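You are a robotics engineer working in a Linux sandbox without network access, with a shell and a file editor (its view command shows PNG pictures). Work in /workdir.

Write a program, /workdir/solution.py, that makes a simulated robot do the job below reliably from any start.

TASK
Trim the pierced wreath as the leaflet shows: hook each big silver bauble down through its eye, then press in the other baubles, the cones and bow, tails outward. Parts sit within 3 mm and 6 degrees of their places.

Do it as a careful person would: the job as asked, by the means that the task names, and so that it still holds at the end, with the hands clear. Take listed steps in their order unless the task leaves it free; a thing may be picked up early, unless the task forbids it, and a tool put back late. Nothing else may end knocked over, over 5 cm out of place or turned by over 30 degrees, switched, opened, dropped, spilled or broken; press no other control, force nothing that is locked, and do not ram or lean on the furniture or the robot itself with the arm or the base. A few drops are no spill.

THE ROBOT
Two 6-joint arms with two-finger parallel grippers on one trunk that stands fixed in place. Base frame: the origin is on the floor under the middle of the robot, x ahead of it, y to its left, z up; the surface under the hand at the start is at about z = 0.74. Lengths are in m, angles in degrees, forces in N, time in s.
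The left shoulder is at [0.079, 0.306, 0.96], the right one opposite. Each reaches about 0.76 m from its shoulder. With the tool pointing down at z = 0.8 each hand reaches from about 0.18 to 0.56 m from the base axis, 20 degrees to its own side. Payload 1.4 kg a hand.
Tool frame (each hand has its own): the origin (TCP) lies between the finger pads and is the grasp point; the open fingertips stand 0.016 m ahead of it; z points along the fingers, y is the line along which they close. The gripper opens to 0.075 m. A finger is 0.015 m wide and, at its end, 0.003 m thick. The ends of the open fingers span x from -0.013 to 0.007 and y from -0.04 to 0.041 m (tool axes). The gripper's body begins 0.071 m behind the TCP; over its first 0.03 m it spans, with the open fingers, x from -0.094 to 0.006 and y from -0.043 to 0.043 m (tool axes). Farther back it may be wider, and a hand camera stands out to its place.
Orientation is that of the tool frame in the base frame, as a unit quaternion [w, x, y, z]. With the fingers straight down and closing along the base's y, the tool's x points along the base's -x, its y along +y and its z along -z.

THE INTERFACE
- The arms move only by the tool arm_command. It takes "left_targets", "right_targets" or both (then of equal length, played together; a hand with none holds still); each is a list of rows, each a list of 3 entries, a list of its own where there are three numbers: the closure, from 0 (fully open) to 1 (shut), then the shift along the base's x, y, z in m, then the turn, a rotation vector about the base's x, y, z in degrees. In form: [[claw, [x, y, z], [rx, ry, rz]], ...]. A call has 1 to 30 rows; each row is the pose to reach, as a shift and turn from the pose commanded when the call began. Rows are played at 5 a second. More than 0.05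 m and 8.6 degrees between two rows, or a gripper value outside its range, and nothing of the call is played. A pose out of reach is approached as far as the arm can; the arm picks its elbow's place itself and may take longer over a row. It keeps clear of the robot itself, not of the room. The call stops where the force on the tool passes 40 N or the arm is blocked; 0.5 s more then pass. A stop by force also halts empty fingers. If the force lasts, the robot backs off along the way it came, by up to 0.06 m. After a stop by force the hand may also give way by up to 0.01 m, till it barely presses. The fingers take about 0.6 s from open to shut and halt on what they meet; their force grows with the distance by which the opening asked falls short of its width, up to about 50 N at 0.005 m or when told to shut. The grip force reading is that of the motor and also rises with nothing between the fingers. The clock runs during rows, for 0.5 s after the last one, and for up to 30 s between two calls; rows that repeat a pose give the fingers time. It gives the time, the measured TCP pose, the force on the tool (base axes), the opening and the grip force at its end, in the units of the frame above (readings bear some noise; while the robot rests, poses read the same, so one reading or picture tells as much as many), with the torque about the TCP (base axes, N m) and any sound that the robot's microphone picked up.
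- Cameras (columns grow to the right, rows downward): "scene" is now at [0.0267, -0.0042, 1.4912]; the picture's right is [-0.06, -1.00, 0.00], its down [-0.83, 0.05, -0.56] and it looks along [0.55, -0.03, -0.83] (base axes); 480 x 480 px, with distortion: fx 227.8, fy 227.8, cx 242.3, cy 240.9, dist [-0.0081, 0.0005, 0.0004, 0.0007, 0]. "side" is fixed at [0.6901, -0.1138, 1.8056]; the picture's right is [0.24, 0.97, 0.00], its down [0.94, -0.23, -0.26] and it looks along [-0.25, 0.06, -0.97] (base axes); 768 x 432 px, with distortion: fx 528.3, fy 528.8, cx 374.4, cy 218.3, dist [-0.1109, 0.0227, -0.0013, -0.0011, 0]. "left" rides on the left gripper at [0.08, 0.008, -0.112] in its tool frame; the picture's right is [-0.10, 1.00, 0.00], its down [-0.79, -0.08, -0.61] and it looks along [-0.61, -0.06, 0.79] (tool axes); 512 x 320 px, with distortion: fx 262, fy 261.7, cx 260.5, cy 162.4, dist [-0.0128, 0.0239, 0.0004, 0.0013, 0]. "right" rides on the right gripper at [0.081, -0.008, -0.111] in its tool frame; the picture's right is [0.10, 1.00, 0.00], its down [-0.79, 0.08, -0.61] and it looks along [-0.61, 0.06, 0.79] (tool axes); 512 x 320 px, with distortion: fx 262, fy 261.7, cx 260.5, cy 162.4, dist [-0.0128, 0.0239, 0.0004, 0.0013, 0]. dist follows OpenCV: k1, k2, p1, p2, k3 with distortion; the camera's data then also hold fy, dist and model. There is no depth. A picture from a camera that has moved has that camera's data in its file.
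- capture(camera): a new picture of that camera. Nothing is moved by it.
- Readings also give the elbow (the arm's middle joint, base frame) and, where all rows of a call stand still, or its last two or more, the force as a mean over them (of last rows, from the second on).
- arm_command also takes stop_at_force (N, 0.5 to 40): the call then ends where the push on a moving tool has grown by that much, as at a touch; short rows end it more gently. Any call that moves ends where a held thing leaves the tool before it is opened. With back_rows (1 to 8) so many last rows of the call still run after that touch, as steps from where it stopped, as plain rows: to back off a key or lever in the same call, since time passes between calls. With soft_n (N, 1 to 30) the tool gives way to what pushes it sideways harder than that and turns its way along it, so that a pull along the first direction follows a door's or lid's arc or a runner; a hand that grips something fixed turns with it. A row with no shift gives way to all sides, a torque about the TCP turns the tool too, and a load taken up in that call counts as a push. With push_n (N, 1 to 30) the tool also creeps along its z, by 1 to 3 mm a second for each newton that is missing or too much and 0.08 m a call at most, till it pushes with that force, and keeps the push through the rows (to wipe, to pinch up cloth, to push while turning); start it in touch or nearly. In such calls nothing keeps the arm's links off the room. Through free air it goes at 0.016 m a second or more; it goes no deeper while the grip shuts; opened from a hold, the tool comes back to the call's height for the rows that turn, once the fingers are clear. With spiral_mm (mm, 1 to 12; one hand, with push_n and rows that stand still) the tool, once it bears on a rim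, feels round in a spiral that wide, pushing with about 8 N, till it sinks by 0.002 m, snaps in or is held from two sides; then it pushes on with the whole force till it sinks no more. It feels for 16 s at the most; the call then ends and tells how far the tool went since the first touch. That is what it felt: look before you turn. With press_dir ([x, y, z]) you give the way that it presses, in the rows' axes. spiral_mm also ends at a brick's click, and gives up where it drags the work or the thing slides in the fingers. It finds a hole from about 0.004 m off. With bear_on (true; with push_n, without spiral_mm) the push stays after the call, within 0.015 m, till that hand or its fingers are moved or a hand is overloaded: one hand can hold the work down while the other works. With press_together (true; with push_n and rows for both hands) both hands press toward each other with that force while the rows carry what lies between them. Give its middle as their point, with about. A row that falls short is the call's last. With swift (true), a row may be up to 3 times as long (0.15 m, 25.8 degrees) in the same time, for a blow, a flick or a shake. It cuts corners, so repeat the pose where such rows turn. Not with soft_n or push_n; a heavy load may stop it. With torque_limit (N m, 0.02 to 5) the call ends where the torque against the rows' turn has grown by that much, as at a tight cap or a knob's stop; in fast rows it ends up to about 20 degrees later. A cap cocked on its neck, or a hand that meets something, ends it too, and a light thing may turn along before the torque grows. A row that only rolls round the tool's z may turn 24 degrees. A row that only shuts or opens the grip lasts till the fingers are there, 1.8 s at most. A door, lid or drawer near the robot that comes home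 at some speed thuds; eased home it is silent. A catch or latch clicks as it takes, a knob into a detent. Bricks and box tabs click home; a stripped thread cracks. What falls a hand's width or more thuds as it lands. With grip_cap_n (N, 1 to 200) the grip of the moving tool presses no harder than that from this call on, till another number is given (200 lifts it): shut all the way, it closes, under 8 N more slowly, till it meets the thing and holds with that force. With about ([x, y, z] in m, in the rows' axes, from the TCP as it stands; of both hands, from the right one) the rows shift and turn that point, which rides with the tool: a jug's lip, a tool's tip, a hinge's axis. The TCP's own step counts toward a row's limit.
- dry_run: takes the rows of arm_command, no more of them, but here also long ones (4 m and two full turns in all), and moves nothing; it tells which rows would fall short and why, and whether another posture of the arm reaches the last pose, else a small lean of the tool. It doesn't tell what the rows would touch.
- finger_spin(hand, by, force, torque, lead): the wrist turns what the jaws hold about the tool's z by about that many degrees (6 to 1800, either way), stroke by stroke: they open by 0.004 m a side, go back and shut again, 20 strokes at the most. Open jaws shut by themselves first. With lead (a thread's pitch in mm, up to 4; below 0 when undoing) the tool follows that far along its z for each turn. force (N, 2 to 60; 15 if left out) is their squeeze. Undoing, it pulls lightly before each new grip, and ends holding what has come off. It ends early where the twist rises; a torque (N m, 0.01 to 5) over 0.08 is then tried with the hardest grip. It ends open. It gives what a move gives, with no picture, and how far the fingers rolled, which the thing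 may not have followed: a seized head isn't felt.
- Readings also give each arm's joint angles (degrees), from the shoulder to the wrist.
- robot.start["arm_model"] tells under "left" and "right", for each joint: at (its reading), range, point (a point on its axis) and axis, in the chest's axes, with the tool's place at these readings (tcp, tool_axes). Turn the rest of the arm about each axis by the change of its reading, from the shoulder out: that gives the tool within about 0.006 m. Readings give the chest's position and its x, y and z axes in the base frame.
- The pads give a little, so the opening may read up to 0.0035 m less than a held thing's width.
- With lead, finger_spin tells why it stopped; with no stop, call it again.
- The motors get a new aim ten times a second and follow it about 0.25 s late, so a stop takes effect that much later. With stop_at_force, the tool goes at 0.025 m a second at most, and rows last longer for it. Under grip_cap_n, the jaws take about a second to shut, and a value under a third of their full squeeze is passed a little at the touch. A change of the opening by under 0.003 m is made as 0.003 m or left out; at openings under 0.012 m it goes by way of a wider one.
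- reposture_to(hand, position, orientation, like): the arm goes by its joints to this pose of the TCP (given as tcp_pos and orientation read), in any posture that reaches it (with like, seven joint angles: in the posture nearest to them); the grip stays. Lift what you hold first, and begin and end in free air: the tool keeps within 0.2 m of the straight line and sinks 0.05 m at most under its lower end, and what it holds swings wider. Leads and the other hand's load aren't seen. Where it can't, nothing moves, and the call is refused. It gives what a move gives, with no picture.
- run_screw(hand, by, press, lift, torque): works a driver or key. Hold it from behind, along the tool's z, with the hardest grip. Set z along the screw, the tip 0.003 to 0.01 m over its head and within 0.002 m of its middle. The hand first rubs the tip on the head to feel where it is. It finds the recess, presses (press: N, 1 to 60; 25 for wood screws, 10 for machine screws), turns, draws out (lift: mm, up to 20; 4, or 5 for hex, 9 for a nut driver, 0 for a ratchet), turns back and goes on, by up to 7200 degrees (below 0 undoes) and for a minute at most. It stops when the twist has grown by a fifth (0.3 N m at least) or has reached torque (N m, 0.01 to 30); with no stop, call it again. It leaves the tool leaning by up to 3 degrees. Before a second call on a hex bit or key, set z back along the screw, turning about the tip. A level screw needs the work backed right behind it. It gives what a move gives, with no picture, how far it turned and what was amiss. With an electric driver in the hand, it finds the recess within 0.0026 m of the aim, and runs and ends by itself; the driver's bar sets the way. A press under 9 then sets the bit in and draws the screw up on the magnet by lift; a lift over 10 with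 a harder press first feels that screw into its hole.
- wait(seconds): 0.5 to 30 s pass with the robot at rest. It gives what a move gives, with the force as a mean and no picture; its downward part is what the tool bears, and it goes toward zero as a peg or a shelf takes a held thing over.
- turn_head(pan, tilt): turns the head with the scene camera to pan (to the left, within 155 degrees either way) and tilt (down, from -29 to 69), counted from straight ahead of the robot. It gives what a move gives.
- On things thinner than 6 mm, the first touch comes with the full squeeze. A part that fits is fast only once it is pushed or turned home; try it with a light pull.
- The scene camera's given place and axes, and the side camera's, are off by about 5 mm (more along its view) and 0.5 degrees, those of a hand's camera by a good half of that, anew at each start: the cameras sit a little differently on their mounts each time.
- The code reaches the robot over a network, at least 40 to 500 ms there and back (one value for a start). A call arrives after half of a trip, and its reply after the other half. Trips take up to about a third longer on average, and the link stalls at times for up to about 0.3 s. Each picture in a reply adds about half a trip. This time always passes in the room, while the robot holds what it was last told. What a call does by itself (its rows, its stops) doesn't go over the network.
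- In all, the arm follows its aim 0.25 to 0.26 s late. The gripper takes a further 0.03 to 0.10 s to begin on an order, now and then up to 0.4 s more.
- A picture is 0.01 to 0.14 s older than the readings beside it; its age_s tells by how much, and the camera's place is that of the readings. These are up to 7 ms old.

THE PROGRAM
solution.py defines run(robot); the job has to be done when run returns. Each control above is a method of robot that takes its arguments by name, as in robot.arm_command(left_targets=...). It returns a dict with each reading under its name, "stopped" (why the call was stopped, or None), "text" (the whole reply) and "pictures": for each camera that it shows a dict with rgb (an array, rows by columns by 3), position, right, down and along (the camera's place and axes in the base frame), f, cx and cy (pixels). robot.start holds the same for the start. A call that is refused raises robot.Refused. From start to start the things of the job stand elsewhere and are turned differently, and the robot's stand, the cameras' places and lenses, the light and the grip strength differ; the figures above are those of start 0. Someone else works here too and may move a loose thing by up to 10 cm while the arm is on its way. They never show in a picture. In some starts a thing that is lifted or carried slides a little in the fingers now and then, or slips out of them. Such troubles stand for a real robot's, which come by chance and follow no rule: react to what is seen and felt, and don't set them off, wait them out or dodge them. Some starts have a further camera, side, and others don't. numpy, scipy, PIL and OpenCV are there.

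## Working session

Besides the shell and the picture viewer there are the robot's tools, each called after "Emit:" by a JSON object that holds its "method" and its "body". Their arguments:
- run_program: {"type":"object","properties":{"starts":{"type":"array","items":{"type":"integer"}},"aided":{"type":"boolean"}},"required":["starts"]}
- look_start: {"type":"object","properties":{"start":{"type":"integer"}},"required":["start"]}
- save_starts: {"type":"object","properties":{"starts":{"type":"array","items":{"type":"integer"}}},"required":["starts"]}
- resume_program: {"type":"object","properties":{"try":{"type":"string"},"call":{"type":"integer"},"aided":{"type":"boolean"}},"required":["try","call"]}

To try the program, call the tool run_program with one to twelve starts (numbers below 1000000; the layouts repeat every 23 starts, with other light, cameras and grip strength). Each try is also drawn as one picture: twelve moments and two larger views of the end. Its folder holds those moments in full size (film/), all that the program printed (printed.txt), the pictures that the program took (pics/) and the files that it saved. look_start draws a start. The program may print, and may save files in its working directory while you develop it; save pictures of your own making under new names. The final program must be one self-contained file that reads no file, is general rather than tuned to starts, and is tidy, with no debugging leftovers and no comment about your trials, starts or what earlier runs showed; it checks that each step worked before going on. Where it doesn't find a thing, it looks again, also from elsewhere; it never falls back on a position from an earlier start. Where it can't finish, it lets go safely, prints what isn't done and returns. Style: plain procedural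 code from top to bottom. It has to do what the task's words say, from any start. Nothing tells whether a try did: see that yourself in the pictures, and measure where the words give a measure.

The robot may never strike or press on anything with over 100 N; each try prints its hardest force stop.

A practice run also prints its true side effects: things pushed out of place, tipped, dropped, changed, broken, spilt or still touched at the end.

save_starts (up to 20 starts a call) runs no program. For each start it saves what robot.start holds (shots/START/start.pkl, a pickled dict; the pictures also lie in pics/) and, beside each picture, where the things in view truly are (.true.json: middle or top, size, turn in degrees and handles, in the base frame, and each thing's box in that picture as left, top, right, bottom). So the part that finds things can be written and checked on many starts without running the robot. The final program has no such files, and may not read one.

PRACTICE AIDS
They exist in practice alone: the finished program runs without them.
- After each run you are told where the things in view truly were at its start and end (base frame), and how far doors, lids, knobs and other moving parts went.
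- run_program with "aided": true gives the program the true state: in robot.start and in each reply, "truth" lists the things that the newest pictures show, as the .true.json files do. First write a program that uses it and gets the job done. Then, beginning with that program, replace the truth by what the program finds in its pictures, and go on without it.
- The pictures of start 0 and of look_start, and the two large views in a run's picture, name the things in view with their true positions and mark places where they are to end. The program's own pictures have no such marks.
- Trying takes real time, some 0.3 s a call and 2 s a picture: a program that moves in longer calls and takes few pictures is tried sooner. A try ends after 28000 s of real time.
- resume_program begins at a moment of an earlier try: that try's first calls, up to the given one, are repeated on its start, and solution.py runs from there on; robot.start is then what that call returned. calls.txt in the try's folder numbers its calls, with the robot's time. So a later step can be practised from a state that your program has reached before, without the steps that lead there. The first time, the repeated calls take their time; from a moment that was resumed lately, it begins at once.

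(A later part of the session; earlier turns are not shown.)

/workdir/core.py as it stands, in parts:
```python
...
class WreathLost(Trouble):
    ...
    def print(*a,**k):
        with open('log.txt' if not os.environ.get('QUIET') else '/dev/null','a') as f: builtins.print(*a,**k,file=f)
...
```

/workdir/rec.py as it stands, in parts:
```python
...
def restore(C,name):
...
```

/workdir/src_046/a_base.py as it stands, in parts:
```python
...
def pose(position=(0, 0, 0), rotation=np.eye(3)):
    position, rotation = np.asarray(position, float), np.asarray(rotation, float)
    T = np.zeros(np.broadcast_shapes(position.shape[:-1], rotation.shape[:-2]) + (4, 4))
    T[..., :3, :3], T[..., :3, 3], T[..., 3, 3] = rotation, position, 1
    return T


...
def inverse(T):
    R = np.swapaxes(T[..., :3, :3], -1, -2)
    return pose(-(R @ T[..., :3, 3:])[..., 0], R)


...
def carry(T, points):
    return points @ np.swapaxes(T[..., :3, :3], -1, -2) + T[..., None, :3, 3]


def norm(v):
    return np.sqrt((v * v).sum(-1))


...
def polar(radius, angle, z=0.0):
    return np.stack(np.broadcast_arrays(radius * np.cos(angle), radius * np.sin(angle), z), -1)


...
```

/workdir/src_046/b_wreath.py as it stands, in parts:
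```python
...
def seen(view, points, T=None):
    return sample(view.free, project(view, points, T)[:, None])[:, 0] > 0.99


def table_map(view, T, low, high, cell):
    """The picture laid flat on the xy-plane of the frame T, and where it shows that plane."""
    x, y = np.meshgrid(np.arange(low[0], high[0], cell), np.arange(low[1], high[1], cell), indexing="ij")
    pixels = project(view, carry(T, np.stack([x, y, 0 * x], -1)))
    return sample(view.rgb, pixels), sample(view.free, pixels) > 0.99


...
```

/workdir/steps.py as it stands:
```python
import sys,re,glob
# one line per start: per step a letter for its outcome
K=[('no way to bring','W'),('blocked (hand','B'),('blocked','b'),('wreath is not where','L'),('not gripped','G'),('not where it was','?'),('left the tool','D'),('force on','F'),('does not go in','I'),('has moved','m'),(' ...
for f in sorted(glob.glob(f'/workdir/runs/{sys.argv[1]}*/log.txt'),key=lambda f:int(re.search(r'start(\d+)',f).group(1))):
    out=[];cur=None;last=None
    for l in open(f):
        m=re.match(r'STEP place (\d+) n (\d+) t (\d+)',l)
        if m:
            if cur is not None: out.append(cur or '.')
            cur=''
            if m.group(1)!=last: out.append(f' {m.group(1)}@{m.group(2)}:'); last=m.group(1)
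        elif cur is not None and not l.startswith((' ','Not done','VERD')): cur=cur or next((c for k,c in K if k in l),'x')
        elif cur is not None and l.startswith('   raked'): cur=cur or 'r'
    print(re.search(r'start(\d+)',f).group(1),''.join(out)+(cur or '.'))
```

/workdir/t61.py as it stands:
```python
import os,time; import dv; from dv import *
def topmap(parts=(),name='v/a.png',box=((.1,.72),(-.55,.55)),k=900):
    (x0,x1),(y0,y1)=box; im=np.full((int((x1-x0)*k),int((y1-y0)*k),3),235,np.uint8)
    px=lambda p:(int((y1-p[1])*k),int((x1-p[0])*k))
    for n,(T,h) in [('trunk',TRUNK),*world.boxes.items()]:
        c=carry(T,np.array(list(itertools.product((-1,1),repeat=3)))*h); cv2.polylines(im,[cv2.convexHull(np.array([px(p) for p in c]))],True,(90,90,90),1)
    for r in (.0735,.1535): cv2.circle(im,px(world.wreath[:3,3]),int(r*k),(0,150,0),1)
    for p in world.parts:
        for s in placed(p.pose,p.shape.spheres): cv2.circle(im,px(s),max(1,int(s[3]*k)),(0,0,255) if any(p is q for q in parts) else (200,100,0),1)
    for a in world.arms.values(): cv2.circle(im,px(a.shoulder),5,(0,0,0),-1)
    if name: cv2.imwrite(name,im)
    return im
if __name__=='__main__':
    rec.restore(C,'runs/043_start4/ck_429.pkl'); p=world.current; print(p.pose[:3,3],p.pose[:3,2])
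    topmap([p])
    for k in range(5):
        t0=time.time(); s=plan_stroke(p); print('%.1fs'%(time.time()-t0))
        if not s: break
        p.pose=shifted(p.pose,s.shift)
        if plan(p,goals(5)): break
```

```bash
cd /workdir && cat src/d_shapes.py src/f_find.py; sed -n 1,30p src/c_room.py
```

```text
# ---------------------------------------------------------------- the parts' shapes, in mm and upright as they end

def globe(count):
    k = np.arange(count) + 0.5
    z = 1 - 2 * k / count
    return polar(np.sqrt(1 - z * z), k * np.pi * (3 - np.sqrt(5)), z)


def lathe(profile, count=24):
    return np.vstack([polar(radius, np.arange(count) * 2 * np.pi / count, z) for radius, z in profile])


def rounded_box(half, radius):
    return np.sign(globe(150)) * (np.array(half) - radius) + globe(150) * radius


def beads(start, end, count, radius):
    return np.c_[np.linspace(start, end, count), np.full(count, radius)]


def in_metres(kind, materials, importance, probes, solids, wires=(), **lengths):
    """A shape: convex solids and thin wires with their materials, probes of its colours and spheres that fill it."""
    return Record(kind=kind, materials=materials, importance=np.array(importance),
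                  probes=[(name, np.array(points) * MM, weight) for name, points, weight in probes],
                  solids=[solid * MM for solid in solids], wires=[wire * MM for wire in wires],
                  **{name: np.array(length) * MM for name, length in lengths.items()})


def small_bauble(kind, radius):
    return in_metres(kind, [kind] * 2, [0.2, 1], [(kind, np.linspace([0, 0, -25], [0, 0, -31], 4), 1)],
                     [globe(800) * radius, lathe([(5.1, -19), (5.1, -30.8)])], radius=radius, core=23.5,
                     marks=[[0, 0, -31]], root=[0, 0, -24], spheres=[[0, 0, 0, 21], [0, 0, -22, 5], [0, 0, -26.5, 5.4]])


EYE = turn(1, 114 * DEG)


def big_bauble():
    arc = np.linspace(0.5, 2 * np.pi - 0.5, 24)
    ring = carry(EYE, np.c_[0 * arc, 5.44 * np.sin(arc), 40.8 - 5.44 * np.cos(arc)])
    cap = carry(EYE, np.linspace([0, 0, 32], [0, 0, 36], 3))
    return in_metres("silver", ["silver", "silver", "wire"], [0.1, 0.5, 1], [("wire", np.vstack([ring[::2], cap]), 1)],
                     [globe(800) * 28.45, carry(EYE, lathe([(4.7, 28), (4.7, 34.9)]))], [ring], radius=28.45, core=31,
                     marks=ring[[12]], root=cap[0], spheres=np.vstack([[0, 0, 0, 28.5], [28, 0, -12.5, 5],
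                                                          np.c_[ring[::3], np.full(8, 0.8)]]))


def hook():
    legs = [np.linspace([-9, 0, -3], [-9, 0, -37], 18), np.linspace([9, 0, -3], [9, 0, -15.5], 9)]
    corners = np.array([[x, 0, z] for x in (-1, 1) for z in (-1, 1)])
    return in_metres("hook", ["bead", "wire", "wire"], [0.5, 1, 1],
                     [("bead", corners * 4.7, 0.7), ("wire", legs[0][3::2], 1), ("wire", legs[1][3::2], 0.4)],
                     [rounded_box([6.15, 3.95, 6.15], 1.7)], legs, radius=0, core=8, marks=[legs[0][-1], legs[1][-1]],
                     root=legs[0][5],
                     spheres=np.vstack([np.c_[corners * 2.4, np.full(4, 4)], beads(*legs[0][[0, -1]], 10, 0.7),
                                        beads(*legs[1][[0, -1]], 4, 0.7)]))


def stem(top, end):
    return lathe([(2.1, top), (2.1, end + 1.3), (1.1, end)], 12)


def cone():
    body = lathe([(8.9, -15), (12.3, -10), (13.5, -4), (13.3, 3), (11.6, 10), (8.3, 17), (5, 22), (1.5, 25)])
    return in_metres("cone", ["cone", "stem"], [0.3, 1],
                     [("cone", lathe([(7, -12), (10, 0), (7, 12), (1, 21)], 5), 1),
                      ("stem", np.linspace([0, 0, -18], [0, 0, -34], 6), 1)],
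                     [body, stem(-15, -34.8)], radius=0, core=13, marks=[[0, 0, -35]], root=[0, 0, -20],
                     spheres=np.vstack([[[0, 0, -3, 13], [0, 0, 4, 12.5], [0, 0, 13, 9.5], [0, 0, 20, 5]],
                                        beads([0, 0, -18], [0, 0, -32.7], 5, 2.1)]))


def bow():
    """The tails point along x; the knot with its stem lies 8 mm behind the middle."""
    def mirrored(points):
        return np.vstack([points, np.array(points) * [1, -1, 1, 1][:len(points[0])]])

    loop = np.array([[-7, 8.6, 6.6], [-19.2, 14.4, 6.6], [4.7, 25.7, 11.1], [-24.3, 25.9, 11.1], [6.5, 35.1, 9.1],
                     [-28.9, 35.3, 9.1], [7, 36.2, 0.2], [-29.3, 37.6, 0.2], [5.2, 31.8, -6.8], [-26.3, 31.7, -6.8],
                     [0.6, 5.5, -2.3], [-16.2, 5.8, -2.3]])
    inner = np.array([[-3.9, 0.2, -5], [44, 14, -5.8], [32.8, 22, -5.8], [-1.2, 7.5, -5]])
    outer = np.array([[1.6, 14.8, -5], [36, 34.2, -5.8], [32.8, 22, -5.8], [-1.2, 7.5, -5]])
    ribbon = mirrored([[-8, 0, 0], [-11, 20, 4], [-2, 33, 5], [-21, 30, 5], [10, 8, -5], [24, 14, -5], [40, 15, -5],
                       [35, 27, -5]])
    gaps = mirrored([[38, 0, -5], [54, 18, -5], [28, 42, -5], [-10, 48, 0], [-40, 28, 0], [-32, 0, 0]])
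    spheres = mirrored([[-11, 0, 0, 7], [-5, 0, 0, 7], [-9, 13, -1, 5.5], [-6, 21, 1, 7], [-14, 21, 1, 7],
                        [-2, 30, 2, 8.5], [-20, 30, 2, 8.5], [8, 11, -6.5, 1.5], [16, 17, -6.5, 2], [24, 11, -6.5, 2],
                        [26, 23, -6.5, 2], [42, 15, -6.5, 2], [35, 32, -6.5, 2]])
    return in_metres("bow", ["bow", "stem"] + ["bow"] * 6, [1] * 8,
                     [("bow", ribbon, 2), ("bow", gaps, -1), ("stem", np.linspace([-8, 0, -13], [-8, 0, -27], 4), 0.3)],
                     [rounded_box([9.9, 7, 7], 3) - [8, 0, 0], stem(-6, -31.7) - [8, 0, 0]]
                     + [piece * [1, side, 1] for side in (1, -1) for piece in (loop, inner, outer)], radius=0, core=32,
                     marks=[[-8, 0, -31], [44, 0, 0]], root=[-8, 0, -16],
                     spheres=np.vstack([spheres, beads([-8, 0, -12], [-8, 0, -29.6], 5, 2.1)]))


SHAPES = {shape.kind: shape for shape in (big_bauble(), hook(), small_bauble("red", 20.3), small_bauble("gold", 20.9),
                                          cone(), bow())}


# ---------------------------------------------------------------- finding the parts

def blob_rays(shape, view):
    """Rays through the spots in a picture that look most like the shape."""
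    likeness = cue(view, shape.materials[0])
    size = shape.core * view.focal[0] / (view.pose[2, 3] - TABLE) * 0.45
    blobs = cv2.GaussianBlur(likeness, (0, 0), size) - 0.8 * cv2.GaussianBlur(likeness, (0, 0), 2 * size)
    peaks = np.argwhere((blobs == cv2.dilate(blobs, np.ones((9, 9)))) & (blobs > 0.06))
    peaks = peaks[np.argsort(-blobs[tuple(peaks.T)])[:8]]
    return rays(view, peaks[:, ::-1]) if len(peaks) else np.zeros((0, 3))


def likely_centres(shape, views):
    """Distinct points over the table at which the views agree on a blob like the shape, and their votes."""
    heights, centres = TABLE + shape.core / 2 + np.arange(0, 0.065, 0.004), []
    for view in views:
        sight = blob_rays(shape, view)
        sight = sight[sight[:, 2] < -0.3]
        centres += list((view.pose[:3, 3] + sight * (heights[:, None, None] - view.pose[2, 3]) / sight[:, 2:]).reshape(-1, 3))
    centres = np.array(centres).reshape(-1, 3)
    centres = centres[(np.abs(centres - world.wreath[:3, 3]) < [0.36, 0.58, 1]).all(1)]
    above = np.minimum(distance_to_room(centres, [], 0.1), centres[:, 2] - TABLE)
    centres = centres[(above > shape.core / 3 - 0.004) & (above < 0.04)]
    merit, chosen = votes(shape, views, centres), []
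    for i in np.argsort(-merit):
        if merit[i] > 0.08 and (norm(centres[chosen, :2] - centres[i, :2]) > shape.core + 0.012).all():
            chosen.append(i)
    return centres[chosen], merit[chosen]


def best_views(views, centre, count=4):
    """The nearest views that show a point."""
    views = [view for view in views if seen(view, centre[None])[0]
             and unhidden(view.pose[:3, 3], centre[None] + 0.01 * UP)[0]]
    return sorted(views, key=lambda view: norm(view.pose[:3, 3] - centre))[:count]


def new_part(kind, T):
    return Record(kind=kind, shape=SHAPES[kind], pose=T, holder=None, in_hand=None, views=[], place=None, presses=0,
                  snapped=False, doubted=False, failures=0, strokes=0)


def part_at(place):
    return next((part for part in world.parts if part.place == place), None)


def share_met(fit):
    """How much of a part's outline was found where the fit has it."""
    return fit.met.sum() / (fit.expected.sum() + 20)


def missing(kind):
    return sum(place == kind for place, _ in PLACES) - sum(part.kind == kind for part in world.parts)


def is_new(part):
    return all(norm(part.pose[:3, 3] - other.pose[:3, 3]) > 0.4 * (part.shape.core + other.shape.core) + 0.008
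               for other in world.parts if other is not part and not other.holder)


def find_parts(views):
    """Add the missing parts that the views show clearly; gives those that they only hint at, likeliest first."""
    doubtful = []
    for kind in ("red", "gold", "bow", "silver", "cone", "hook"):
        found = []
        for centre, vote in zip(*likely_centres(SHAPES[kind], views)) if missing(kind) else ():
            part = new_part(kind, pose(centre))
            if len(found) < missing(kind) + 4 and is_new(part) and (near := best_views(views, centre)):
                fit = search_part(part, near, centre)
                part.pose = fit.pose
                found.append((share_met(fit) + vote / 2, part))
        for merit, part in sorted(found, key=lambda pair: -pair[0]):
            print("  candidate", kind, part.pose[:3, 3] * 1e3, "%.2f" % merit, missing(kind), is_new(part))  #D
            if missing(kind) and is_new(part):
                (world.parts if merit > CLEAR.get(kind, 0.9) else doubtful).append(part)
    return doubtful


CLEAR = {"silver": 1.02, "hook": 0.85}


def look_closely(part):
    """A picture of a part from near by, and from a new side from which its stem, legs or eye show well."""
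    shape, choices = part.shape, []
    marks = carry(part.pose, np.vstack([np.linspace(shape.root, shape.marks[0], 4), shape.marks[1:]])) + 2 * MM * UP
    points = np.vstack([marks, part.pose[:3, 3] + 0.004 * UP])
    centre = (points[-1] + marks.mean(0)) / 2
    own, others = placed(part.pose, shape.spheres[shape.spheres[:, 3] > 0.01]), part_spheres(part)
    for arm in world.arms.values():
        q, cameras = standpoints(arm, centre, 0.12 + 2 * shape.core, 0.4, 55 * DEG)
        eyes = cameras[:, :3, 3]
        shown = (sample(arm.view.free, project(arm.view, points, cameras)) > 0.99) * (0.6 + 0.4 * plain_behind(eyes, points))
        shown[:, :-1] *= np.array([in_sight(mark, eyes, own) for mark in marks]).T
        merit = -norm(eyes - centre) / 0.05 - 1.5 * is_parked(arm)
        if part.views:
            earlier = unit(np.array([view.pose[:3, 3] for view in part.views]) - centre)
            merit += 4 * np.minimum(norm(unit(eyes - centre)[:, None] - earlier).min(1), 0.6)
        best = safe_ones(arm, q, merit + 7 * shown.mean(1), 100)
        shown = [(shown[i] * unhidden(eyes[i], points, others)).mean() for i in best]
        if len(best):
            choices.append((arm, q[best], merit[best] + 7 * np.array(shown)))
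    for arm, q, merit in sorted(choices, key=lambda choice: -choice[2].max()):
        try:
            make_way(arm, q[merit.argmax()])
            part.views = part.views[-3:] + [look_from_best(arm, q, merit)]
        except Trouble as trouble:
            print(trouble)
            continue
        if is_on_wreath(part.pose):
            register(part.views[-1])
        return
    raise Trouble(f"the {part.kind} part cannot be looked at")


def settled(shape, T):
    """A fitted pose laid exactly on the table or a board, where it nearly is so, and the right way up."""
    if shape.kind == "hook" and abs(T[2, 1]) > np.cos(12 * DEG):
        T = nudged(T, np.r_[0, 0, 0, np.cross(T[:3, 1] * np.sign(T[2, 1]), UP)])
    if shape.kind == "silver":
        T = max(T, T @ EYE @ turn(2, np.pi) @ inverse(EYE), key=lambda alike: alike[2, 2])
    spheres = placed(T, shape.spheres)
    gap = (spheres[:, 2] - spheres[:, 3]).min() - support(T[None, :3, 3])[0][0]
    return shifted(T, -gap * UP) if abs(gap) < 2.5 * MM else T


def examine(part):
    """Look at a part till its pose is certain; tells whether it is there at all."""
    shape, known, part.views = part.shape, part.pose, []
    look_closely(part)
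    for count in range(2, 7):
        look_closely(part)
        fit = search_part(part, part.views, part.pose[:3, 3], [known] + [part.pose] * (part.pose is not known))
        proof = proof_of(shape, fit)
        print("  examine", part.kind, fit.pose[:3, 3] * 1e3, "z", fit.pose[:3, 2], fit.met, fit.expected, "proof %.0f" % proof, dev_truth(part))  #D
        if share_met(fit) < 0.45:
            if count > 2:
                dev_mark("lost", part, fit.pose)  #D
                return False
            continue
        foreseen = norm(carry(fit.pose, shape.marks[:1]) - carry(part.pose, shape.marks[:1]))[0] < 6 * MM
        part.pose = settled(shape, fit.pose)
        if part.kind in ("red", "gold") and proof < 8 and fit.pose[2, 3] > BOARD_TOP + 0.015 and count > 2:
            part.pose = pose(fit.pose[:3, 3])
            break
        if part.kind == "cone" and share_met(fit) > 0.55 and fit.pose[2, 2] > 0.95 and not fit.expected[1]:
            break
        if share_met(fit) > 0.6 and proof > (9 if foreseen else 18) and fit.met[1:].sum() > 0.5 * fit.expected[1:].sum():
            break
    return share_met(fit) >= 0.45


def check_neighbours(part):
    """Make sure in the close pictures of a part that the loose parts around it are still where they were."""
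    for other in list(world.parts):
        if other is not part and other.place is None and not other.holder and norm(other.pose[:3, 3] - part.pose[:3, 3]) < 0.15:
            fit = fit_part(other, part.views, other.pose, spring(0.002, 0.05), (5, 3, 2))
            if len(fit.matches) > 1 and share_met(fit) > 0.6:
                other.pose = fit.pose
            elif fit.expected.sum() > 100 and share_met(fit) < 0.25:
                print("  neighbour gone", other.kind, other.pose[:3, 3], fit.met, fit.expected)  #D
                forget(other)
    find_parts(part.views)


def adopt_parts(views, most):
    """Add the missing parts that the views show, with a close look at some of those that they only hint at."""
    for part in find_parts(views)[:most]:
        if missing(part.kind) and is_new(part) and examine(part) and is_new(part):
            world.parts.append(part)


def forget(part):
    world.parts = [other for other in world.parts if other is not part]


def search_table(arms):
    """Survey the table on the given arms' sides, find the boards and then all parts that are missing."""
    views = []
    for arm in world.arms.values():
        park(arm)
    overview = look()
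    for arm in arms:
        own = survey(arm)
        find_board(arm.name, [overview] + own)
        views += own
        park(arm)
    world.floor = TABLE
    adopt_parts(views, 12)


# ---------------------------------------------------------------- the table

LEAFLET_LEAN = 29 * DEG
LEAFLET_SIZE = np.array([0.155, 0.212])
BOARD_TOP = 0.7675
BOARDS = {"left": ([-0.035, 0.29], np.array([0.1205, 0.0705])), "right": ([-0.012, -0.295], np.array([0.1505, 0.0705]))}
SURROUNDINGS = {"wall": ([0.21, -1, 0], [0.5, 1, 0.8]), "back": ([0.05, -0.56, 0], [0.3, -0.36, 0.125]),
                "right end": ([-0.17, -0.9, 0], [0.3, -0.57, 0.33]), "left end": ([-0.32, 0.48, 0], [0.3, 0.8, 0.08])}
DIMPLES = np.array([[-0.075, 0.025], [0, 0.025], [0.075, 0.025]])


def fit_plate(views, centre, lean, size, span, cell):
    """Shift and turn a light rectangle about the vertical till its outline has the most contrast."""
    along = np.linspace(-0.95, 0.95, 16 if span > 0.02 else 40)[:, None]
    sides = [(np.array(normal), np.array(normal[::-1])) for normal in ((1, 0), (-1, 0), (0, 1), (0, -1))]
    edge = np.vstack([(normal + along * tangent) * size for normal, tangent in sides])
    out = np.repeat([normal for normal, _ in sides], len(along), 0) * (cell + 0.5 * MM)
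    outline = carry(lean, np.c_[np.vstack([edge - out, edge + out]), np.zeros(2 * len(edge))])
    steps = np.arange(-span, span + cell / 2, cell)
    shifts = np.array(list(itertools.product(steps, steps, [0])))
    lights = [np.dstack([np.log(view.rgb.sum(-1)), view.free]) for view in views]
    best = (-np.inf, centre)
    for angle in steps[::2] / 0.35:
        T = centre @ turn(2, angle)
        merit = -(norm(shifts) + abs(angle) * 0.1) / span
        for view, light in zip(views, lights):
            inside, outside = np.split(sample(light, project(view, carry(T, outline) + shifts[:, None])), 2, 1)
            shown = np.minimum(inside[..., 1], outside[..., 1]) > 0.99
```

```bash
cd /workdir && ls runs/046_start23/pics | sed -n '1,3p;100,103p'; cat t66.py; cat pics.py | head -30; cat mont.py
```

```text
000_left.json
000_left.png
000_right.json
1133_left.png
1135_left.json
1135_left.png
1138_left.json
from t61 import *
import glob,re
cases=[]
for f in sorted(glob.glob(f'runs/{sys.argv[1]}*/log.txt')):
    n=0; seen=set(); A=open(f).read().splitlines()
    for i,l in enumerate(A):
        if 'no way to bring' in l:
            n=next((int(re.search(r' n (\d+)',x).group(1)) for x in A[i:] if x.startswith('STEP')),None)
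            ex=[x for x in A[:i] if 'examine' in x][-1]; t=re.search(r"'TRUE', (\[.*?\]), (\S+), (\d+)",ex); e=tuple(np.round(np.array(re.search(r'\[(.*?)\]',ex).group(1).split(),float)/15))
            np_=[x for x in A[:i] if 'no plan' in x][-1]
            if (t.group(1)) not in seen and n: seen.add(t.group(1)); cases.append((f[:-8],n,t.groups(),np_))
ims=[]; C.print=lambda *a:None
for k,(d,n,t,np_) in enumerate(cases):
    F=min(glob.glob(d+'/ck_*.pkl'),key=lambda f:abs(int(re.search(r'ck_(\d+)',f).group(1))-n))
    rec.restore(C,F); p=world.current; c=p.pose[:3,3]
    say(k,F[5:],np.round(c*1e3),'z',p.pose[:3,2],'y',np.round(p.pose[2,1],2),t,np_[10:],'strokes',p.strokes,'lying',is_lying(p))
    im=topmap([p],None,((c[0]-.1,c[0]+.1),(c[1]-.1,c[1]+.1)),1200)[:238,:238]; cv2.putText(im,str(k),(3,18),0,.6,(0,0,0),2); ims.append(cv2.copyMakeBorder(im,1,1,1,1,0))
ims+=[ims[0]*0]*(-len(ims)%6); cv2.imwrite('v/a.png',np.vstack([np.hstack(ims[i:i+6]) for i in range(0,len(ims),6)]))
# pics.py RUN call call ... : montage of the pictures taken at (or next after) these calls
import sys,glob,cv2,os,numpy as np
d='/workdir/runs/'+sys.argv[1]; L=open(d+'/calls.txt').read().splitlines()
caps=[int(l.split()[0]) for l in L if l.split()[-1]=='capture']
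fs=sorted(glob.glob(d+'/pics/*.png'),key=lambda f:int(os.path.basename(f).split('_')[0]))
fs=[f for f in fs if not os.path.basename(f).startswith('000_')]
caps=caps[len(caps)-len(fs):] if len(caps)>=len(fs) else caps; fs=fs[len(fs)-len(caps):]
lo,hi=int(sys.argv[2]),int(sys.argv[3]); ims=[]
for c,f in zip(caps,fs):
    if lo<=c<=hi:
        im=cv2.imread(f); im=cv2.resize(im,(512,320)) if im.shape[:2]!=(320,512) else im
        im=(255*(im/255)**.8).astype(np.uint8); cv2.putText(im,'%d %s'%(c,os.path.basename(f)),(3,14),0,.5,(0,255,255),1,cv2.LINE_AA); ims.append(im)
while len(ims)%3: ims.append(ims[0]*0)
cv2.imwrite('/workdir/v/b.png',np.vstack([np.hstack(ims[i:i+3]) for i in range(0,len(ims),3)]))
import sys,glob,cv2,numpy as np
d=sys.argv[1]; pats=sys.argv[2:] or ['']
fs=sorted({f for p in pats for f in glob.glob(f'/workdir/runs/{d}/m_*{p}*.png')})
ims=[]
for f in fs:
    im=cv2.imread(f)
    for k in range(im.shape[1]//260):
        t=im[:,260*k:260*k+260].copy(); cv2.putText(t,f.split('/m_')[1][:-4]+' %d'%k,(3,12),0,.42,(0,255,255),1,cv2.LINE_AA); ims.append(t)
W=6
while len(ims)%W: ims.append(ims[0]*0)
cv2.imwrite('/workdir/v/a.png',np.vstack([np.hstack(ims[i:i+W]) for i in range(0,len(ims),W)]))
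```

```bash
cd /workdir && python3 t66.py 046 2>&1 | cut -c1-220
```

```text
0 046_start23/ck_524.pkl [571. -19. 744.] z [-0.15 -0.99  0.  ] y -1.0 ('[0.574, -0.009, 0.744]', '-7.0', '89') at start 0 at goal 34336 strokes 1 lying True
1 046_start23/ck_582.pkl [569. -30. 744.] z [0.98 0.21 0.  ] y -1.0 ('[0.555, -0.038, 0.744]', '102.0', '90') at start 0 at goal 7266 strokes 5 lying True
2 046_start23/ck_623.pkl [569. -34. 744.] z [ 0.93  0.37 -0.  ] y -1.0 ('[0.556, -0.044, 0.744]', '112.0', '90') at start 0 at goal 6868 strokes 7 lying True
3 046_start23/ck_679.pkl [361. 143. 747.] z [-0.37 -0.81 -0.45] y 0.01 ('[0.369, 0.152, 0.755]', '172.0', '115') at start 429 at goal 6645 strokes 1 lying True
4 046_start24/ck_865.pkl [720. 345. 744.] z [ 0.96  0.3  -0.  ] y 1.0 ('[0.705, 0.34, 0.744]', '-70.0', '90') at start 0 at goal 10770 strokes 1 lying True
5 046_start24/ck_942.pkl [683. 336. 747.] z [ 0.3   0.95 -0.  ] y -1.0 ('[0.678, 0.321, 0.744]', '-17.0', '90') at start 0 at goal 10609 strokes 1 lying True
6 046_start26/ck_383.pkl [669. 213. 734.] z [ 0.87 -0.49  0.  ] y -1.0 ('[0.652, 0.234, 0.744]', '62.0', '90') at start 0 at goal 2620 strokes 0 lying False
7 046_start26/ck_491.pkl [570. 147. 770.] z [-0.53 -0.76 -0.37] y 0.83 ('[0.576, 0.159, 0.778]', '61.0', '115') at start 0 at goal 2790 strokes 1 lying True
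8 046_start26/ck_938.pkl [492.  -3. 746.] z [ 0.01 -0.   -1.  ] y -0.01 ('[0.491, -0.002, 0.762]', '74.0', '180') at start 138 at goal 3344 strokes 2 lying True
9 046_start26/ck_980.pkl [498. -10. 746.] z [-0.01  0.   -1.  ] y 0.01 ('[0.497, -0.009, 0.762]', '72.0', '180') at start 188 at goal 3607 strokes 3 lying True
10 046_start26/ck_1012.pkl [505. -19. 746.] z [-0.  0. -1.] y 0.0 ('[0.504, -0.017, 0.762]', '67.0', '180') at start 203 at goal 3912 strokes 4 lying True
11 046_start26/ck_1078.pkl [529. 186. 740.] z [-0.73 -0.68 -0.  ] y -1.0 ('[0.536, 0.197, 0.744]', '-48.0', '90') at start 0 at goal 31246 strokes 2 lying False
12 046_start27/ck_444.pkl [256. 152. 746.] z [ 0.  0. -1.] y -0.0 ('[0.259, 0.149, 0.762]', '17.0', '180') at start 343 at goal 40584 strokes 1 lying True
13 046_start27/ck_652.pkl [262. 131. 746.] z [ 0.01 -0.03 -1.  ] y 0.01 ('[0.263, 0.127, 0.762]', '72.0', '180') at start 0 at goal 23815 strokes 3 lying True
14 046_start30/ck_360.pkl [597. 168. 748.] z [ 0.9  -0.14 -0.42] y -0.01 ('[0.584, 0.17, 0.755]', '-82.0', '115') at start 158 at goal 44756 strokes 1 lying True
15 046_start31/ck_533.pkl [541. -29. 728.] z [-0.78 -0.62  0.  ] y 1.0 ('[0.532, -0.005, 0.744]', '132.0', '90') at start 0 at goal 31342 strokes 1 lying False
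16 046_start31/ck_825.pkl [465.  47. 748.] z [ 0.85  0.52 -0.12] y -0.5 ('[0.454, 0.039, 0.751]', '-39.0', '99') at start 0 at goal 33313 strokes 1 lying True
17 046_start31/ck_987.pkl [496. -15. 744.] z [-0.92  0.39  0.  ] y -1.0 ('[0.511, -0.018, 0.744]', '-113.0', '89') at start 0 at goal 5151 strokes 1 lying True
18 046_start31/ck_1290.pkl [476.  34. 744.] z [0.39 0.92 0.  ] y 1.0 ('[0.471, 0.02, 0.744]', '-23.0', '90') at start 0 at goal 5493 strokes 1 lying True
19 046_start34/ck_926.pkl [459.  -0. 746.] z [ 0.01  0.   -1.  ] y -0.01 ('[0.459, 0.001, 0.762]', '86.0', '180') at start 27 at goal 7435 strokes 1 lying True
```

```bash
cd /workdir && ls runs/046_start26/m_09[0-4]* runs/046_start23/m_05[0-3]* runs/046_start30/m_03[4-6]*; python3 - <<'EOF'
import cv2,glob,numpy as np
fs=sorted(glob.glob('runs/046_start26/m_09[0-4]*seen*'))[-1:]+sorted(glob.glob('runs/046_start23/m_05[0-3]*seen*'))[:1]+sorted(glob.glob('runs/046_start30/m_03[4-6]*seen*'))[-1:]+sorted(glob.glob('runs/046_start31/m_09[6-9]*seen*'))[-1:]
ims=[cv2.imread(f)[:,:520] for f in fs]; print(fs)
cv2.imwrite('v/a.png',cv2.resize(np.vstack([np.hstack(ims[:2]),np.hstack(ims[2:])]),None,fx=1.3,fy=1.3))
EOF
```

```text
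runs/046_start23/m_0518_lost_hook.png
runs/046_start23/m_0523_seen_hook.png
runs/046_start23/m_0528_seen_hook.png
runs/046_start23/m_0533_seen_hook.png
runs/046_start26/m_0911_seen_hook.png
runs/046_start26/m_0937_seen_hook.png
runs/046_start26/m_0943_seen_hook.png
runs/046_start30/m_0359_seen_hook.png
runs/046_start30/m_0364_seen_hook.png
runs/046_start30/m_0369_seen_hook.png
['runs/046_start26/m_0943_seen_hook.png', 'runs/046_start23/m_0523_seen_hook.png', 'runs/046_start30/m_0369_seen_hook.png', 'runs/046_start31/m_0991_seen_hook.png']
```

View /workdir/v/a.png

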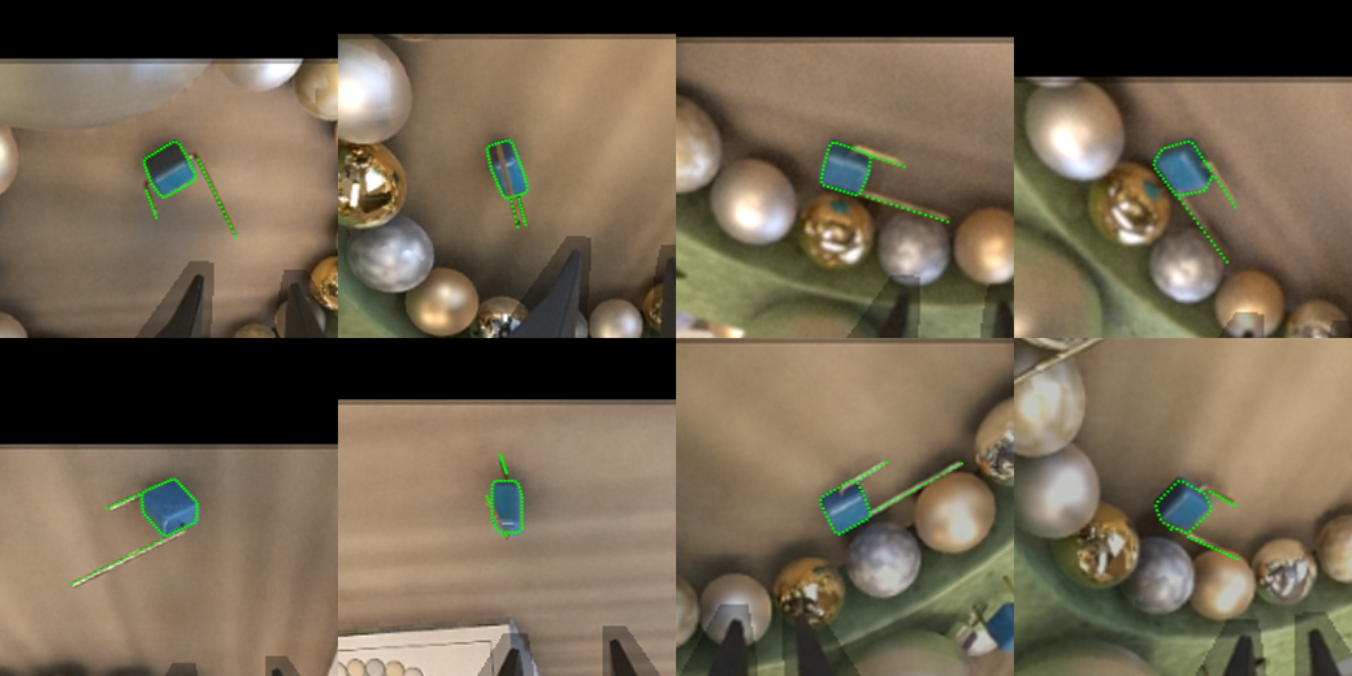

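```bash
cd /workdir && cat t64.py | head -30; python3 t64.py 046 | cut -c1-400; python3 steps.py 046
```

```text
import glob,re,sys,numpy as np
for f in sorted(glob.glob(f'runs/{sys.argv[1]}*/log.txt')):
    A=open(f).read().splitlines(); s=f.split('start')[1][:-8]; out=[]; cur=None
    for i,l in enumerate(A):
        m=re.search(r'closed on (\S+) t=(\d+) n=(\d+) tool \[(.*?)\].*gap (\S+)',l)
        if m:
            cur=(float(m.group(1)),int(m.group(2)),int(m.group(3)),np.array(m.group(4).split(),float),float(m.group(5)))
            k={19.4:'h',7.9:'b',41.8:'o',40.6:'o',26.5:'c',4.2:'s',19.5:'w'}.get(cur[0],'S'); out.append(' '+k if cur[3][2]<800 or k in 'Sow' else '>'+k)
        if 'left the tool' in l:
            n=next((re.search(r' n (\d+) t (\d+)',x) for x in A[i:] if x.startswith('STEP')),None)
            out.append('[D%s +%ds n%s]'%(re.search(r'row (\d+)',l).group(1),int(n.group(2))-cur[1]-3,n.group(1)) if n else 'D')
        if 'not gripped' in l: out.append('(G%.0f)'%cur[4])
    print(s,''.join(out))
23  S S S h h>b h h>b(G0)>b(G0)>b(G0)[D4 +39s n504] h[D2 +87s n674] o o o o o o o o
24  S S S S[D2 +130s n412][D2 +183s n435] h>b h h>b(G0)>b h[D3 +7s n701] o o o o o o o
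25  S S S h h(G0) h>b(G0)>b h(G0) h>b h h(G1) h>b o o o o o o o s c s>c w w
26  S S S S h[D7 +7s n435][D3 +104s n486] h(G0) h(G0) h>b h>b h h>b S h[D7 +14s n896] h(G0) h(G0) h(G0)[D1 +97s n1047][D3 +369s n1195] h>b>b o o o o o o
27  S S S h h>b h[D4 +74s n400][D4 +132s n432] h(G0) h(G0) h h>b[D1 +126s n637] o o o o o o o o o s>c
28  S S S h h>b h h>b(G0)>b(G0)>b h h>b o o o o o o o o o o o s s>c s>c w o o
29  S S S S S S[D3 +109s n466] h h>b h h>b h(G0) h(G0) h(G0) h h[D6 +6s n905] h>b o o o o o o o o
30  S S S h>b h(G7) h>b o o o o o o o o o o o s s>c s>c w o o
31  S S S S S h h[D9 +28s n479] h(G0) h h>b h[D6 +17s n696] h[D2 +90s n776] h[D21 +10s n805] h>b h(G0) h>b b b o o
32  S S S S h>b h h>b h h>b o o o o o o o o o o s>c s>c w o o
33  S S S h(G1) h(G0) h(G0) h h>b[D2 +105s n722][D3 +155s n750][D4 +197s n775] h(G1) h(G1) h>b[D2 +251s n1237][D4 +307s n1267][D2 +384s n1308][D4 +434s n1334] o o o o o o
34  S S S h>b h h[D3 +23s n435] h h>b o o o o o o o o
23  0@144:.. 1@188:.. 2@222:.. 3@273:... 4@364:r.GGGD.?WWrr 5@577:WWrW.DWWWWWW 4@716:WWWWWWWW 5@770:WWWWWWWW 6@819:. 7@859:x 8@897:L. 9@951:L. 10@1006:Lb.BLb.BBb.B 11@1243:b..
24  0@157:x... 1@295:.. 2@335:.. 3@380:DD.B.L. 4@541:.G.L. 5@674:D.?L?WWWr??WW?? 6@1069:.b.Bb.BBb.BB 7@1332:. 8@1374:. 9@1416:L. 10@1478:.
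25  0@125:.. 1@166:.. 2@215:.. 3@258:.GG.. 4@379:G.. 5@464:.G.. 6@573:. 7@622:.. 8@688:. 9@739:. 10@782:. 11@816:. 12@854:... 13@960:.. 14@1029:r... 4@1142:.
26  0@177:..L. 1@285:x. 2@330:.. 3@375:WrD.??DWGGm. 4@581:.LL. 5@708:r..x 2@824:.L. 3@864:DGWGWGWW 5@1024:DrW?rr?D.b.. 6@1304:.. 7@1381:. 8@1423:L. 9@1493:r.b.L.
27  0@135:.. 1@174:.. 2@212:.. 3@254:... 4@348:.DDWGG... 5@610:DWWWWWWWWWWWWWWWWWWW 6@766:. 7@813:x 8@857:.b.. 9@964:. 10@1011:b... 11@1096:Lb.Bb.BBb.BB 12@1358:.l. 13@1421:.
28  0@183:.. 1@228:.. 2@273:.. 3@322:... 4@418:.GG.. 5@549:... 6@652:.. 7@743:.. 8@798:. 9@850:L. 10@908:.. 11@975:b.LBb.BBb.BB 12@1256:..L. 13@1366:.L. 14@1444:.. 11@1487:b.BBb.BB.
29  0@184:.. 1@226:.. 2@266:.L.x... 3@441:D... 4@565:... 5@652:r?rGGrG.D.???.. 6@1044:b.mLb.BBb.BB 7@1294:. 8@1335:b.. 9@1409:. 10@1461:b.Bb.B.
30  0@140:.. 1@183:.. 2@230:.. 3@270:.. 4@331:GWWWW.. 5@435:WWWWWWWWWWWWWWWWWWWW 6@546:.. 7@611:.. 8@678:.. 9@759:. 10@801:. 11@841:b.Bb.BBLmBBb 12@1096:... 13@1178:.L. 14@1243:l.. 11@1299:Bmb.BBLb 5@1483:WWWW 11@1507:B.
31  0@159:... 1@241:... 2@331:.. 3@381:r.D.GWWr... 4@666:D.?.DD.WW??. 5@896:?WWWWWWrG.b. 4@1103:WWWWWWWW 5@1200:LBL?WW?L 6@1400:.Lb.
32  0@122:.. 1@162:... 2@263:.. 3@309:.. 4@370:rrr... 5@544:r... 6@678:. 7@737:.. 8@797:. 9@833:. 10@872:b... 11@950:b.LBb.BBb.BB 12@1207:rr.LI. 13@1339:.L. 14@1412:.. 11@1461:b.BBb.B.
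33  0@135:.. 1@172:.. 2@208:.. 3@262:r?GGGrFr... 4@695:DDDr??GrFFGr 5@1035:r.. 4@1151:DD?DD 6@1334:. 7@1377:. 8@1417:. 9@1460:. 10@1496:. 11@1550:.
34  0@179:.. 1@227:.. 2@267:.. 3@309:.. 4@369:.D.?rrrrr... 5@678:x?WWWWWWWWW 6@973:.Lb.Bb.BBb.B 7@1220:. 8@1256:.. 9@1345:l. 10@1391:.
```

```bash
cd /workdir && grep -n -i -E "pearl|RIM|0\.087|HOLE_CIRCLE =|BORES =" src/*.py | head; python3 - <<'EOF'
import cv2,glob,numpy as np
fs=sorted(glob.glob('runs/046_start25/pics/*_left.png'))
ims=[cv2.imread(f) for f in [fs[2],fs[4],fs[5],fs[7]]]
cv2.imwrite('v/a.png',cv2.resize(np.vstack([np.hstack(ims[:2]),np.hstack(ims[2:])]),None,fx=1.4,fy=1.4,interpolation=cv2.INTER_CUBIC))
EOF
```

```text
src/a_base.py:1:"""Trim the pierced wreath as the leaflet shows.
src/b_wreath.py:136:HOLE_CIRCLE, OUTER_RIM, INNER_RIM, RIM_ROUNDING, CHAMFER = 0.112, 0.1369, 0.0869, 0.0026, 0.0017
src/b_wreath.py:138:BORES = {"silver": 0.0178, "red": 0.0056, "gold": 0.0056, "cone": 0.0022, "bow": 0.0022, "hook": 0.0015}
src/b_wreath.py:145:def ball_rims(eye, centres, radius):
src/b_wreath.py:157:    for radius, side, count in ((OUTER_RIM, 1, 180), (INNER_RIM, -1, 120)):
src/b_wreath.py:159:        core = out * (radius - side * RIM_ROUNDING) - UP * RIM_ROUNDING
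src/b_wreath.py:162:        edges.append((core + RIM_ROUNDING * (out * side * np.sin(angle) + UP * np.cos(angle)),
src/b_wreath.py:174:            rim = ball_rims(eye, centre[None], part.shape.radius)[0]
src/b_wreath.py:175:            edges.append((rim, np.cross(rim - centre, unit(eye - centre)) / part.shape.radius, np.full(32, 0.5), np.zeros(32)))
src/b_wreath.py:203:    """Refine the camera's pose in the wreath's frame, and tell what share of the rims and of the holes is met."""
```

View /workdir/v/a.png

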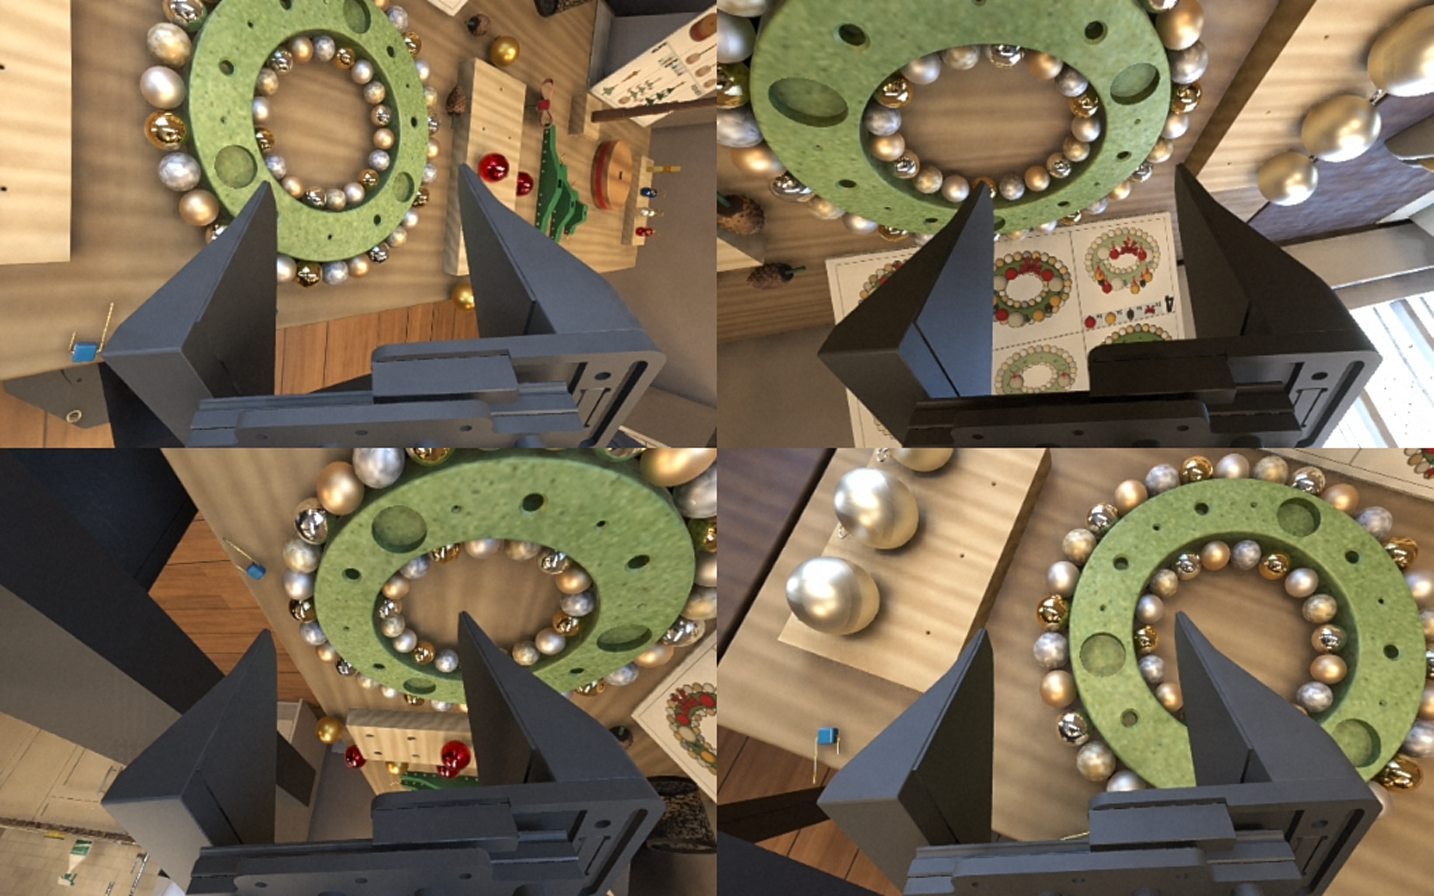

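```bash
cd /workdir && sed -n 1,135p src/b_wreath.py | grep -n -E "^def |^[A-Z_]+ ?=" ; sed -n '/^def make_view/,/^def standpoints/p' src/b_wreath.py | head -90; cat t61.py | head -30
```

```text
5:def project(view, points, T=None):
18:def rays(view, pixels):
24:def sample(image, pixels):
32:BODY_PIECES = [np.array(list(itertools.product(*spans))) for spans in (((-0.08, -0.008), (-0.036, 0.036), (-0.2, -0.08)),
36:def gripper_pieces(gap):
44:def blot(view, pieces, grow):
51:def make_view(picture, arm=None):
70:def look(arm=None):
76:def in_sight(eye, points, spheres):
86:def seen(view, points, T=None):
90:def table_map(view, T, low, high, cell):
97:def standpoints(arm, target, near, far, slant=60 * DEG):
108:def safe_ones(arm, q, merit, count, room=0.015):
118:def look_from_best(arm, q, merit, room=0.015):
133:PLACES = [("silver", -28.48), ("silver", -151.51), ("silver", 82.46), ("hook", -9.3), ("hook", -170.84),
def make_view(picture, arm=None):
    view = Record(rgb=picture["rgb"].astype(np.float32) + 12, dist=np.array(picture.get("dist", np.zeros(5)), float),
                  focal=np.array([picture["f"], picture.get("fy", picture["f"])]),
                  centre=np.array([picture["cx"], picture["cy"]]), arm=arm, cues={}, registered=False, slack=1)
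    view.free = np.pad(np.ones(np.array(view.rgb.shape[:2]) - 6, np.float32), 3)
    if arm is None:
        axes = np.stack([picture["right"], picture["down"], picture["along"]], 1)
        view.pose = pose(picture["position"], Rotation.from_matrix(axes).as_matrix())
    else:
        view.q, view.lean, view.tool = arm.q, arm.lean, tool_of(arm)
        view.pose, view.rgb = view.tool @ mount(arm), view.rgb * arm.gains
        view.free *= 1 - blot(view, [carry(view.tool, piece) for piece in gripper_pieces(arm.gap)], 4)
        other = other_arm(arm)
        pieces = [carry(tool_of(other), piece) for piece in gripper_pieces(other.gap) + BODY_PIECES]
        view.free *= 1 - blot(view, [piece for piece in pieces if carry(inverse(view.pose), piece)[:, 2].min() > 0.02], 2)
        arm.view = view
    return view


def look(arm=None):
    """A new picture from an arm's camera, or from the head."""
    name = arm.name if arm else "scene"
    return make_view(world.robot.capture(camera=name)["pictures"][name], arm)


def in_sight(eye, points, spheres):
    """Whether no sphere stands between the eye and each point."""
    if not len(spheres):
        return np.ones(points.shape[:-1], bool)
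    sight, offsets = points - eye, spheres[:, :3] - eye
    along = unit(sight) @ offsets.T
    aside = (offsets ** 2).sum(1) - along ** 2
    return ~((aside < spheres[:, 3] ** 2) & (along > 0) & (along < norm(sight)[..., None])).any(-1)


def seen(view, points, T=None):
    return sample(view.free, project(view, points, T)[:, None])[:, 0] > 0.99


def table_map(view, T, low, high, cell):
    """The picture laid flat on the xy-plane of the frame T, and where it shows that plane."""
    x, y = np.meshgrid(np.arange(low[0], high[0], cell), np.arange(low[1], high[1], cell), indexing="ij")
    pixels = project(view, carry(T, np.stack([x, y, 0 * x], -1)))
    return sample(view.rgb, pixels), sample(view.free, pixels) > 0.99


def standpoints(arm, target, near, far, slant=60 * DEG):
import os,time; import dv; from dv import *
def topmap(parts=(),name='v/a.png',box=((.1,.72),(-.55,.55)),k=900):
    (x0,x1),(y0,y1)=box; im=np.full((int((x1-x0)*k),int((y1-y0)*k),3),235,np.uint8)
    px=lambda p:(int((y1-p[1])*k),int((x1-p[0])*k))
    for n,(T,h) in [('trunk',TRUNK),*world.boxes.items()]:
        c=carry(T,np.array(list(itertools.product((-1,1),repeat=3)))*h); cv2.polylines(im,[cv2.convexHull(np.array([px(p) for p in c]))],True,(90,90,90),1)
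    for r in (.0735,.1535): cv2.circle(im,px(world.wreath[:3,3]),int(r*k),(0,150,0),1)
    for p in world.parts:
        for s in placed(p.pose,p.shape.spheres): cv2.circle(im,px(s),max(1,int(s[3]*k)),(0,0,255) if any(p is q for q in parts) else (200,100,0),1)
    for a in world.arms.values(): cv2.circle(im,px(a.shoulder),5,(0,0,0),-1)
    if name: cv2.imwrite(name,im)
    return im
if __name__=='__main__':
    rec.restore(C,'runs/043_start4/ck_429.pkl'); p=world.current; print(p.pose[:3,3],p.pose[:3,2])
    topmap([p])
    for k in range(5):
        t0=time.time(); s=plan_stroke(p); print('%.1fs'%(time.time()-t0))
        if not s: break
        p.pose=shifted(p.pose,s.shift)
        if plan(p,goals(5)): break
```

```bash
cd /workdir && cat > t67.py <<'EOF'
from t61 import *
import glob
ims=[]
for f in sorted(glob.glob('runs/046_start2[3-6]/d_*_hand_silver.pkl')):
    rec.restore(C,f)
    for v in [p for p in world.parts if p.holder][0].views:
        e=carry(inverse(world.wreath),v.pose[None,:3,3])[0]
        if norm(e[:2])<.1 and e[2]>.17 and seen(v,carry(world.wreath,polar(.07,np.arange(12)*.52))).mean()>.8:
            im,fr=table_map(v,world.wreath@pose([0,0,-.018]),[-.19,-.19],[.19,.19],.0005)
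            im=np.ascontiguousarray(np.clip(im,0,255).astype(np.uint8)[...,::-1])
            for r in (.0595,.067,.1675): cv2.circle(im,(380,380),int(r/.0005),(0,0,255),1)
            ims.append(im); print(f,e)
cv2.imwrite('v/a.png',np.hstack(ims[:2]))
EOF
python3 t67.py
```

```text
Traceback (most recent call last):
  File "/workdir/t67.py", line 13, in <module>
    cv2.imwrite('v/a.png',np.hstack(ims[:2]))
                          ~~~~~~~~~^^^^^^^^^
ValueError: need at least one array to concatenate
```

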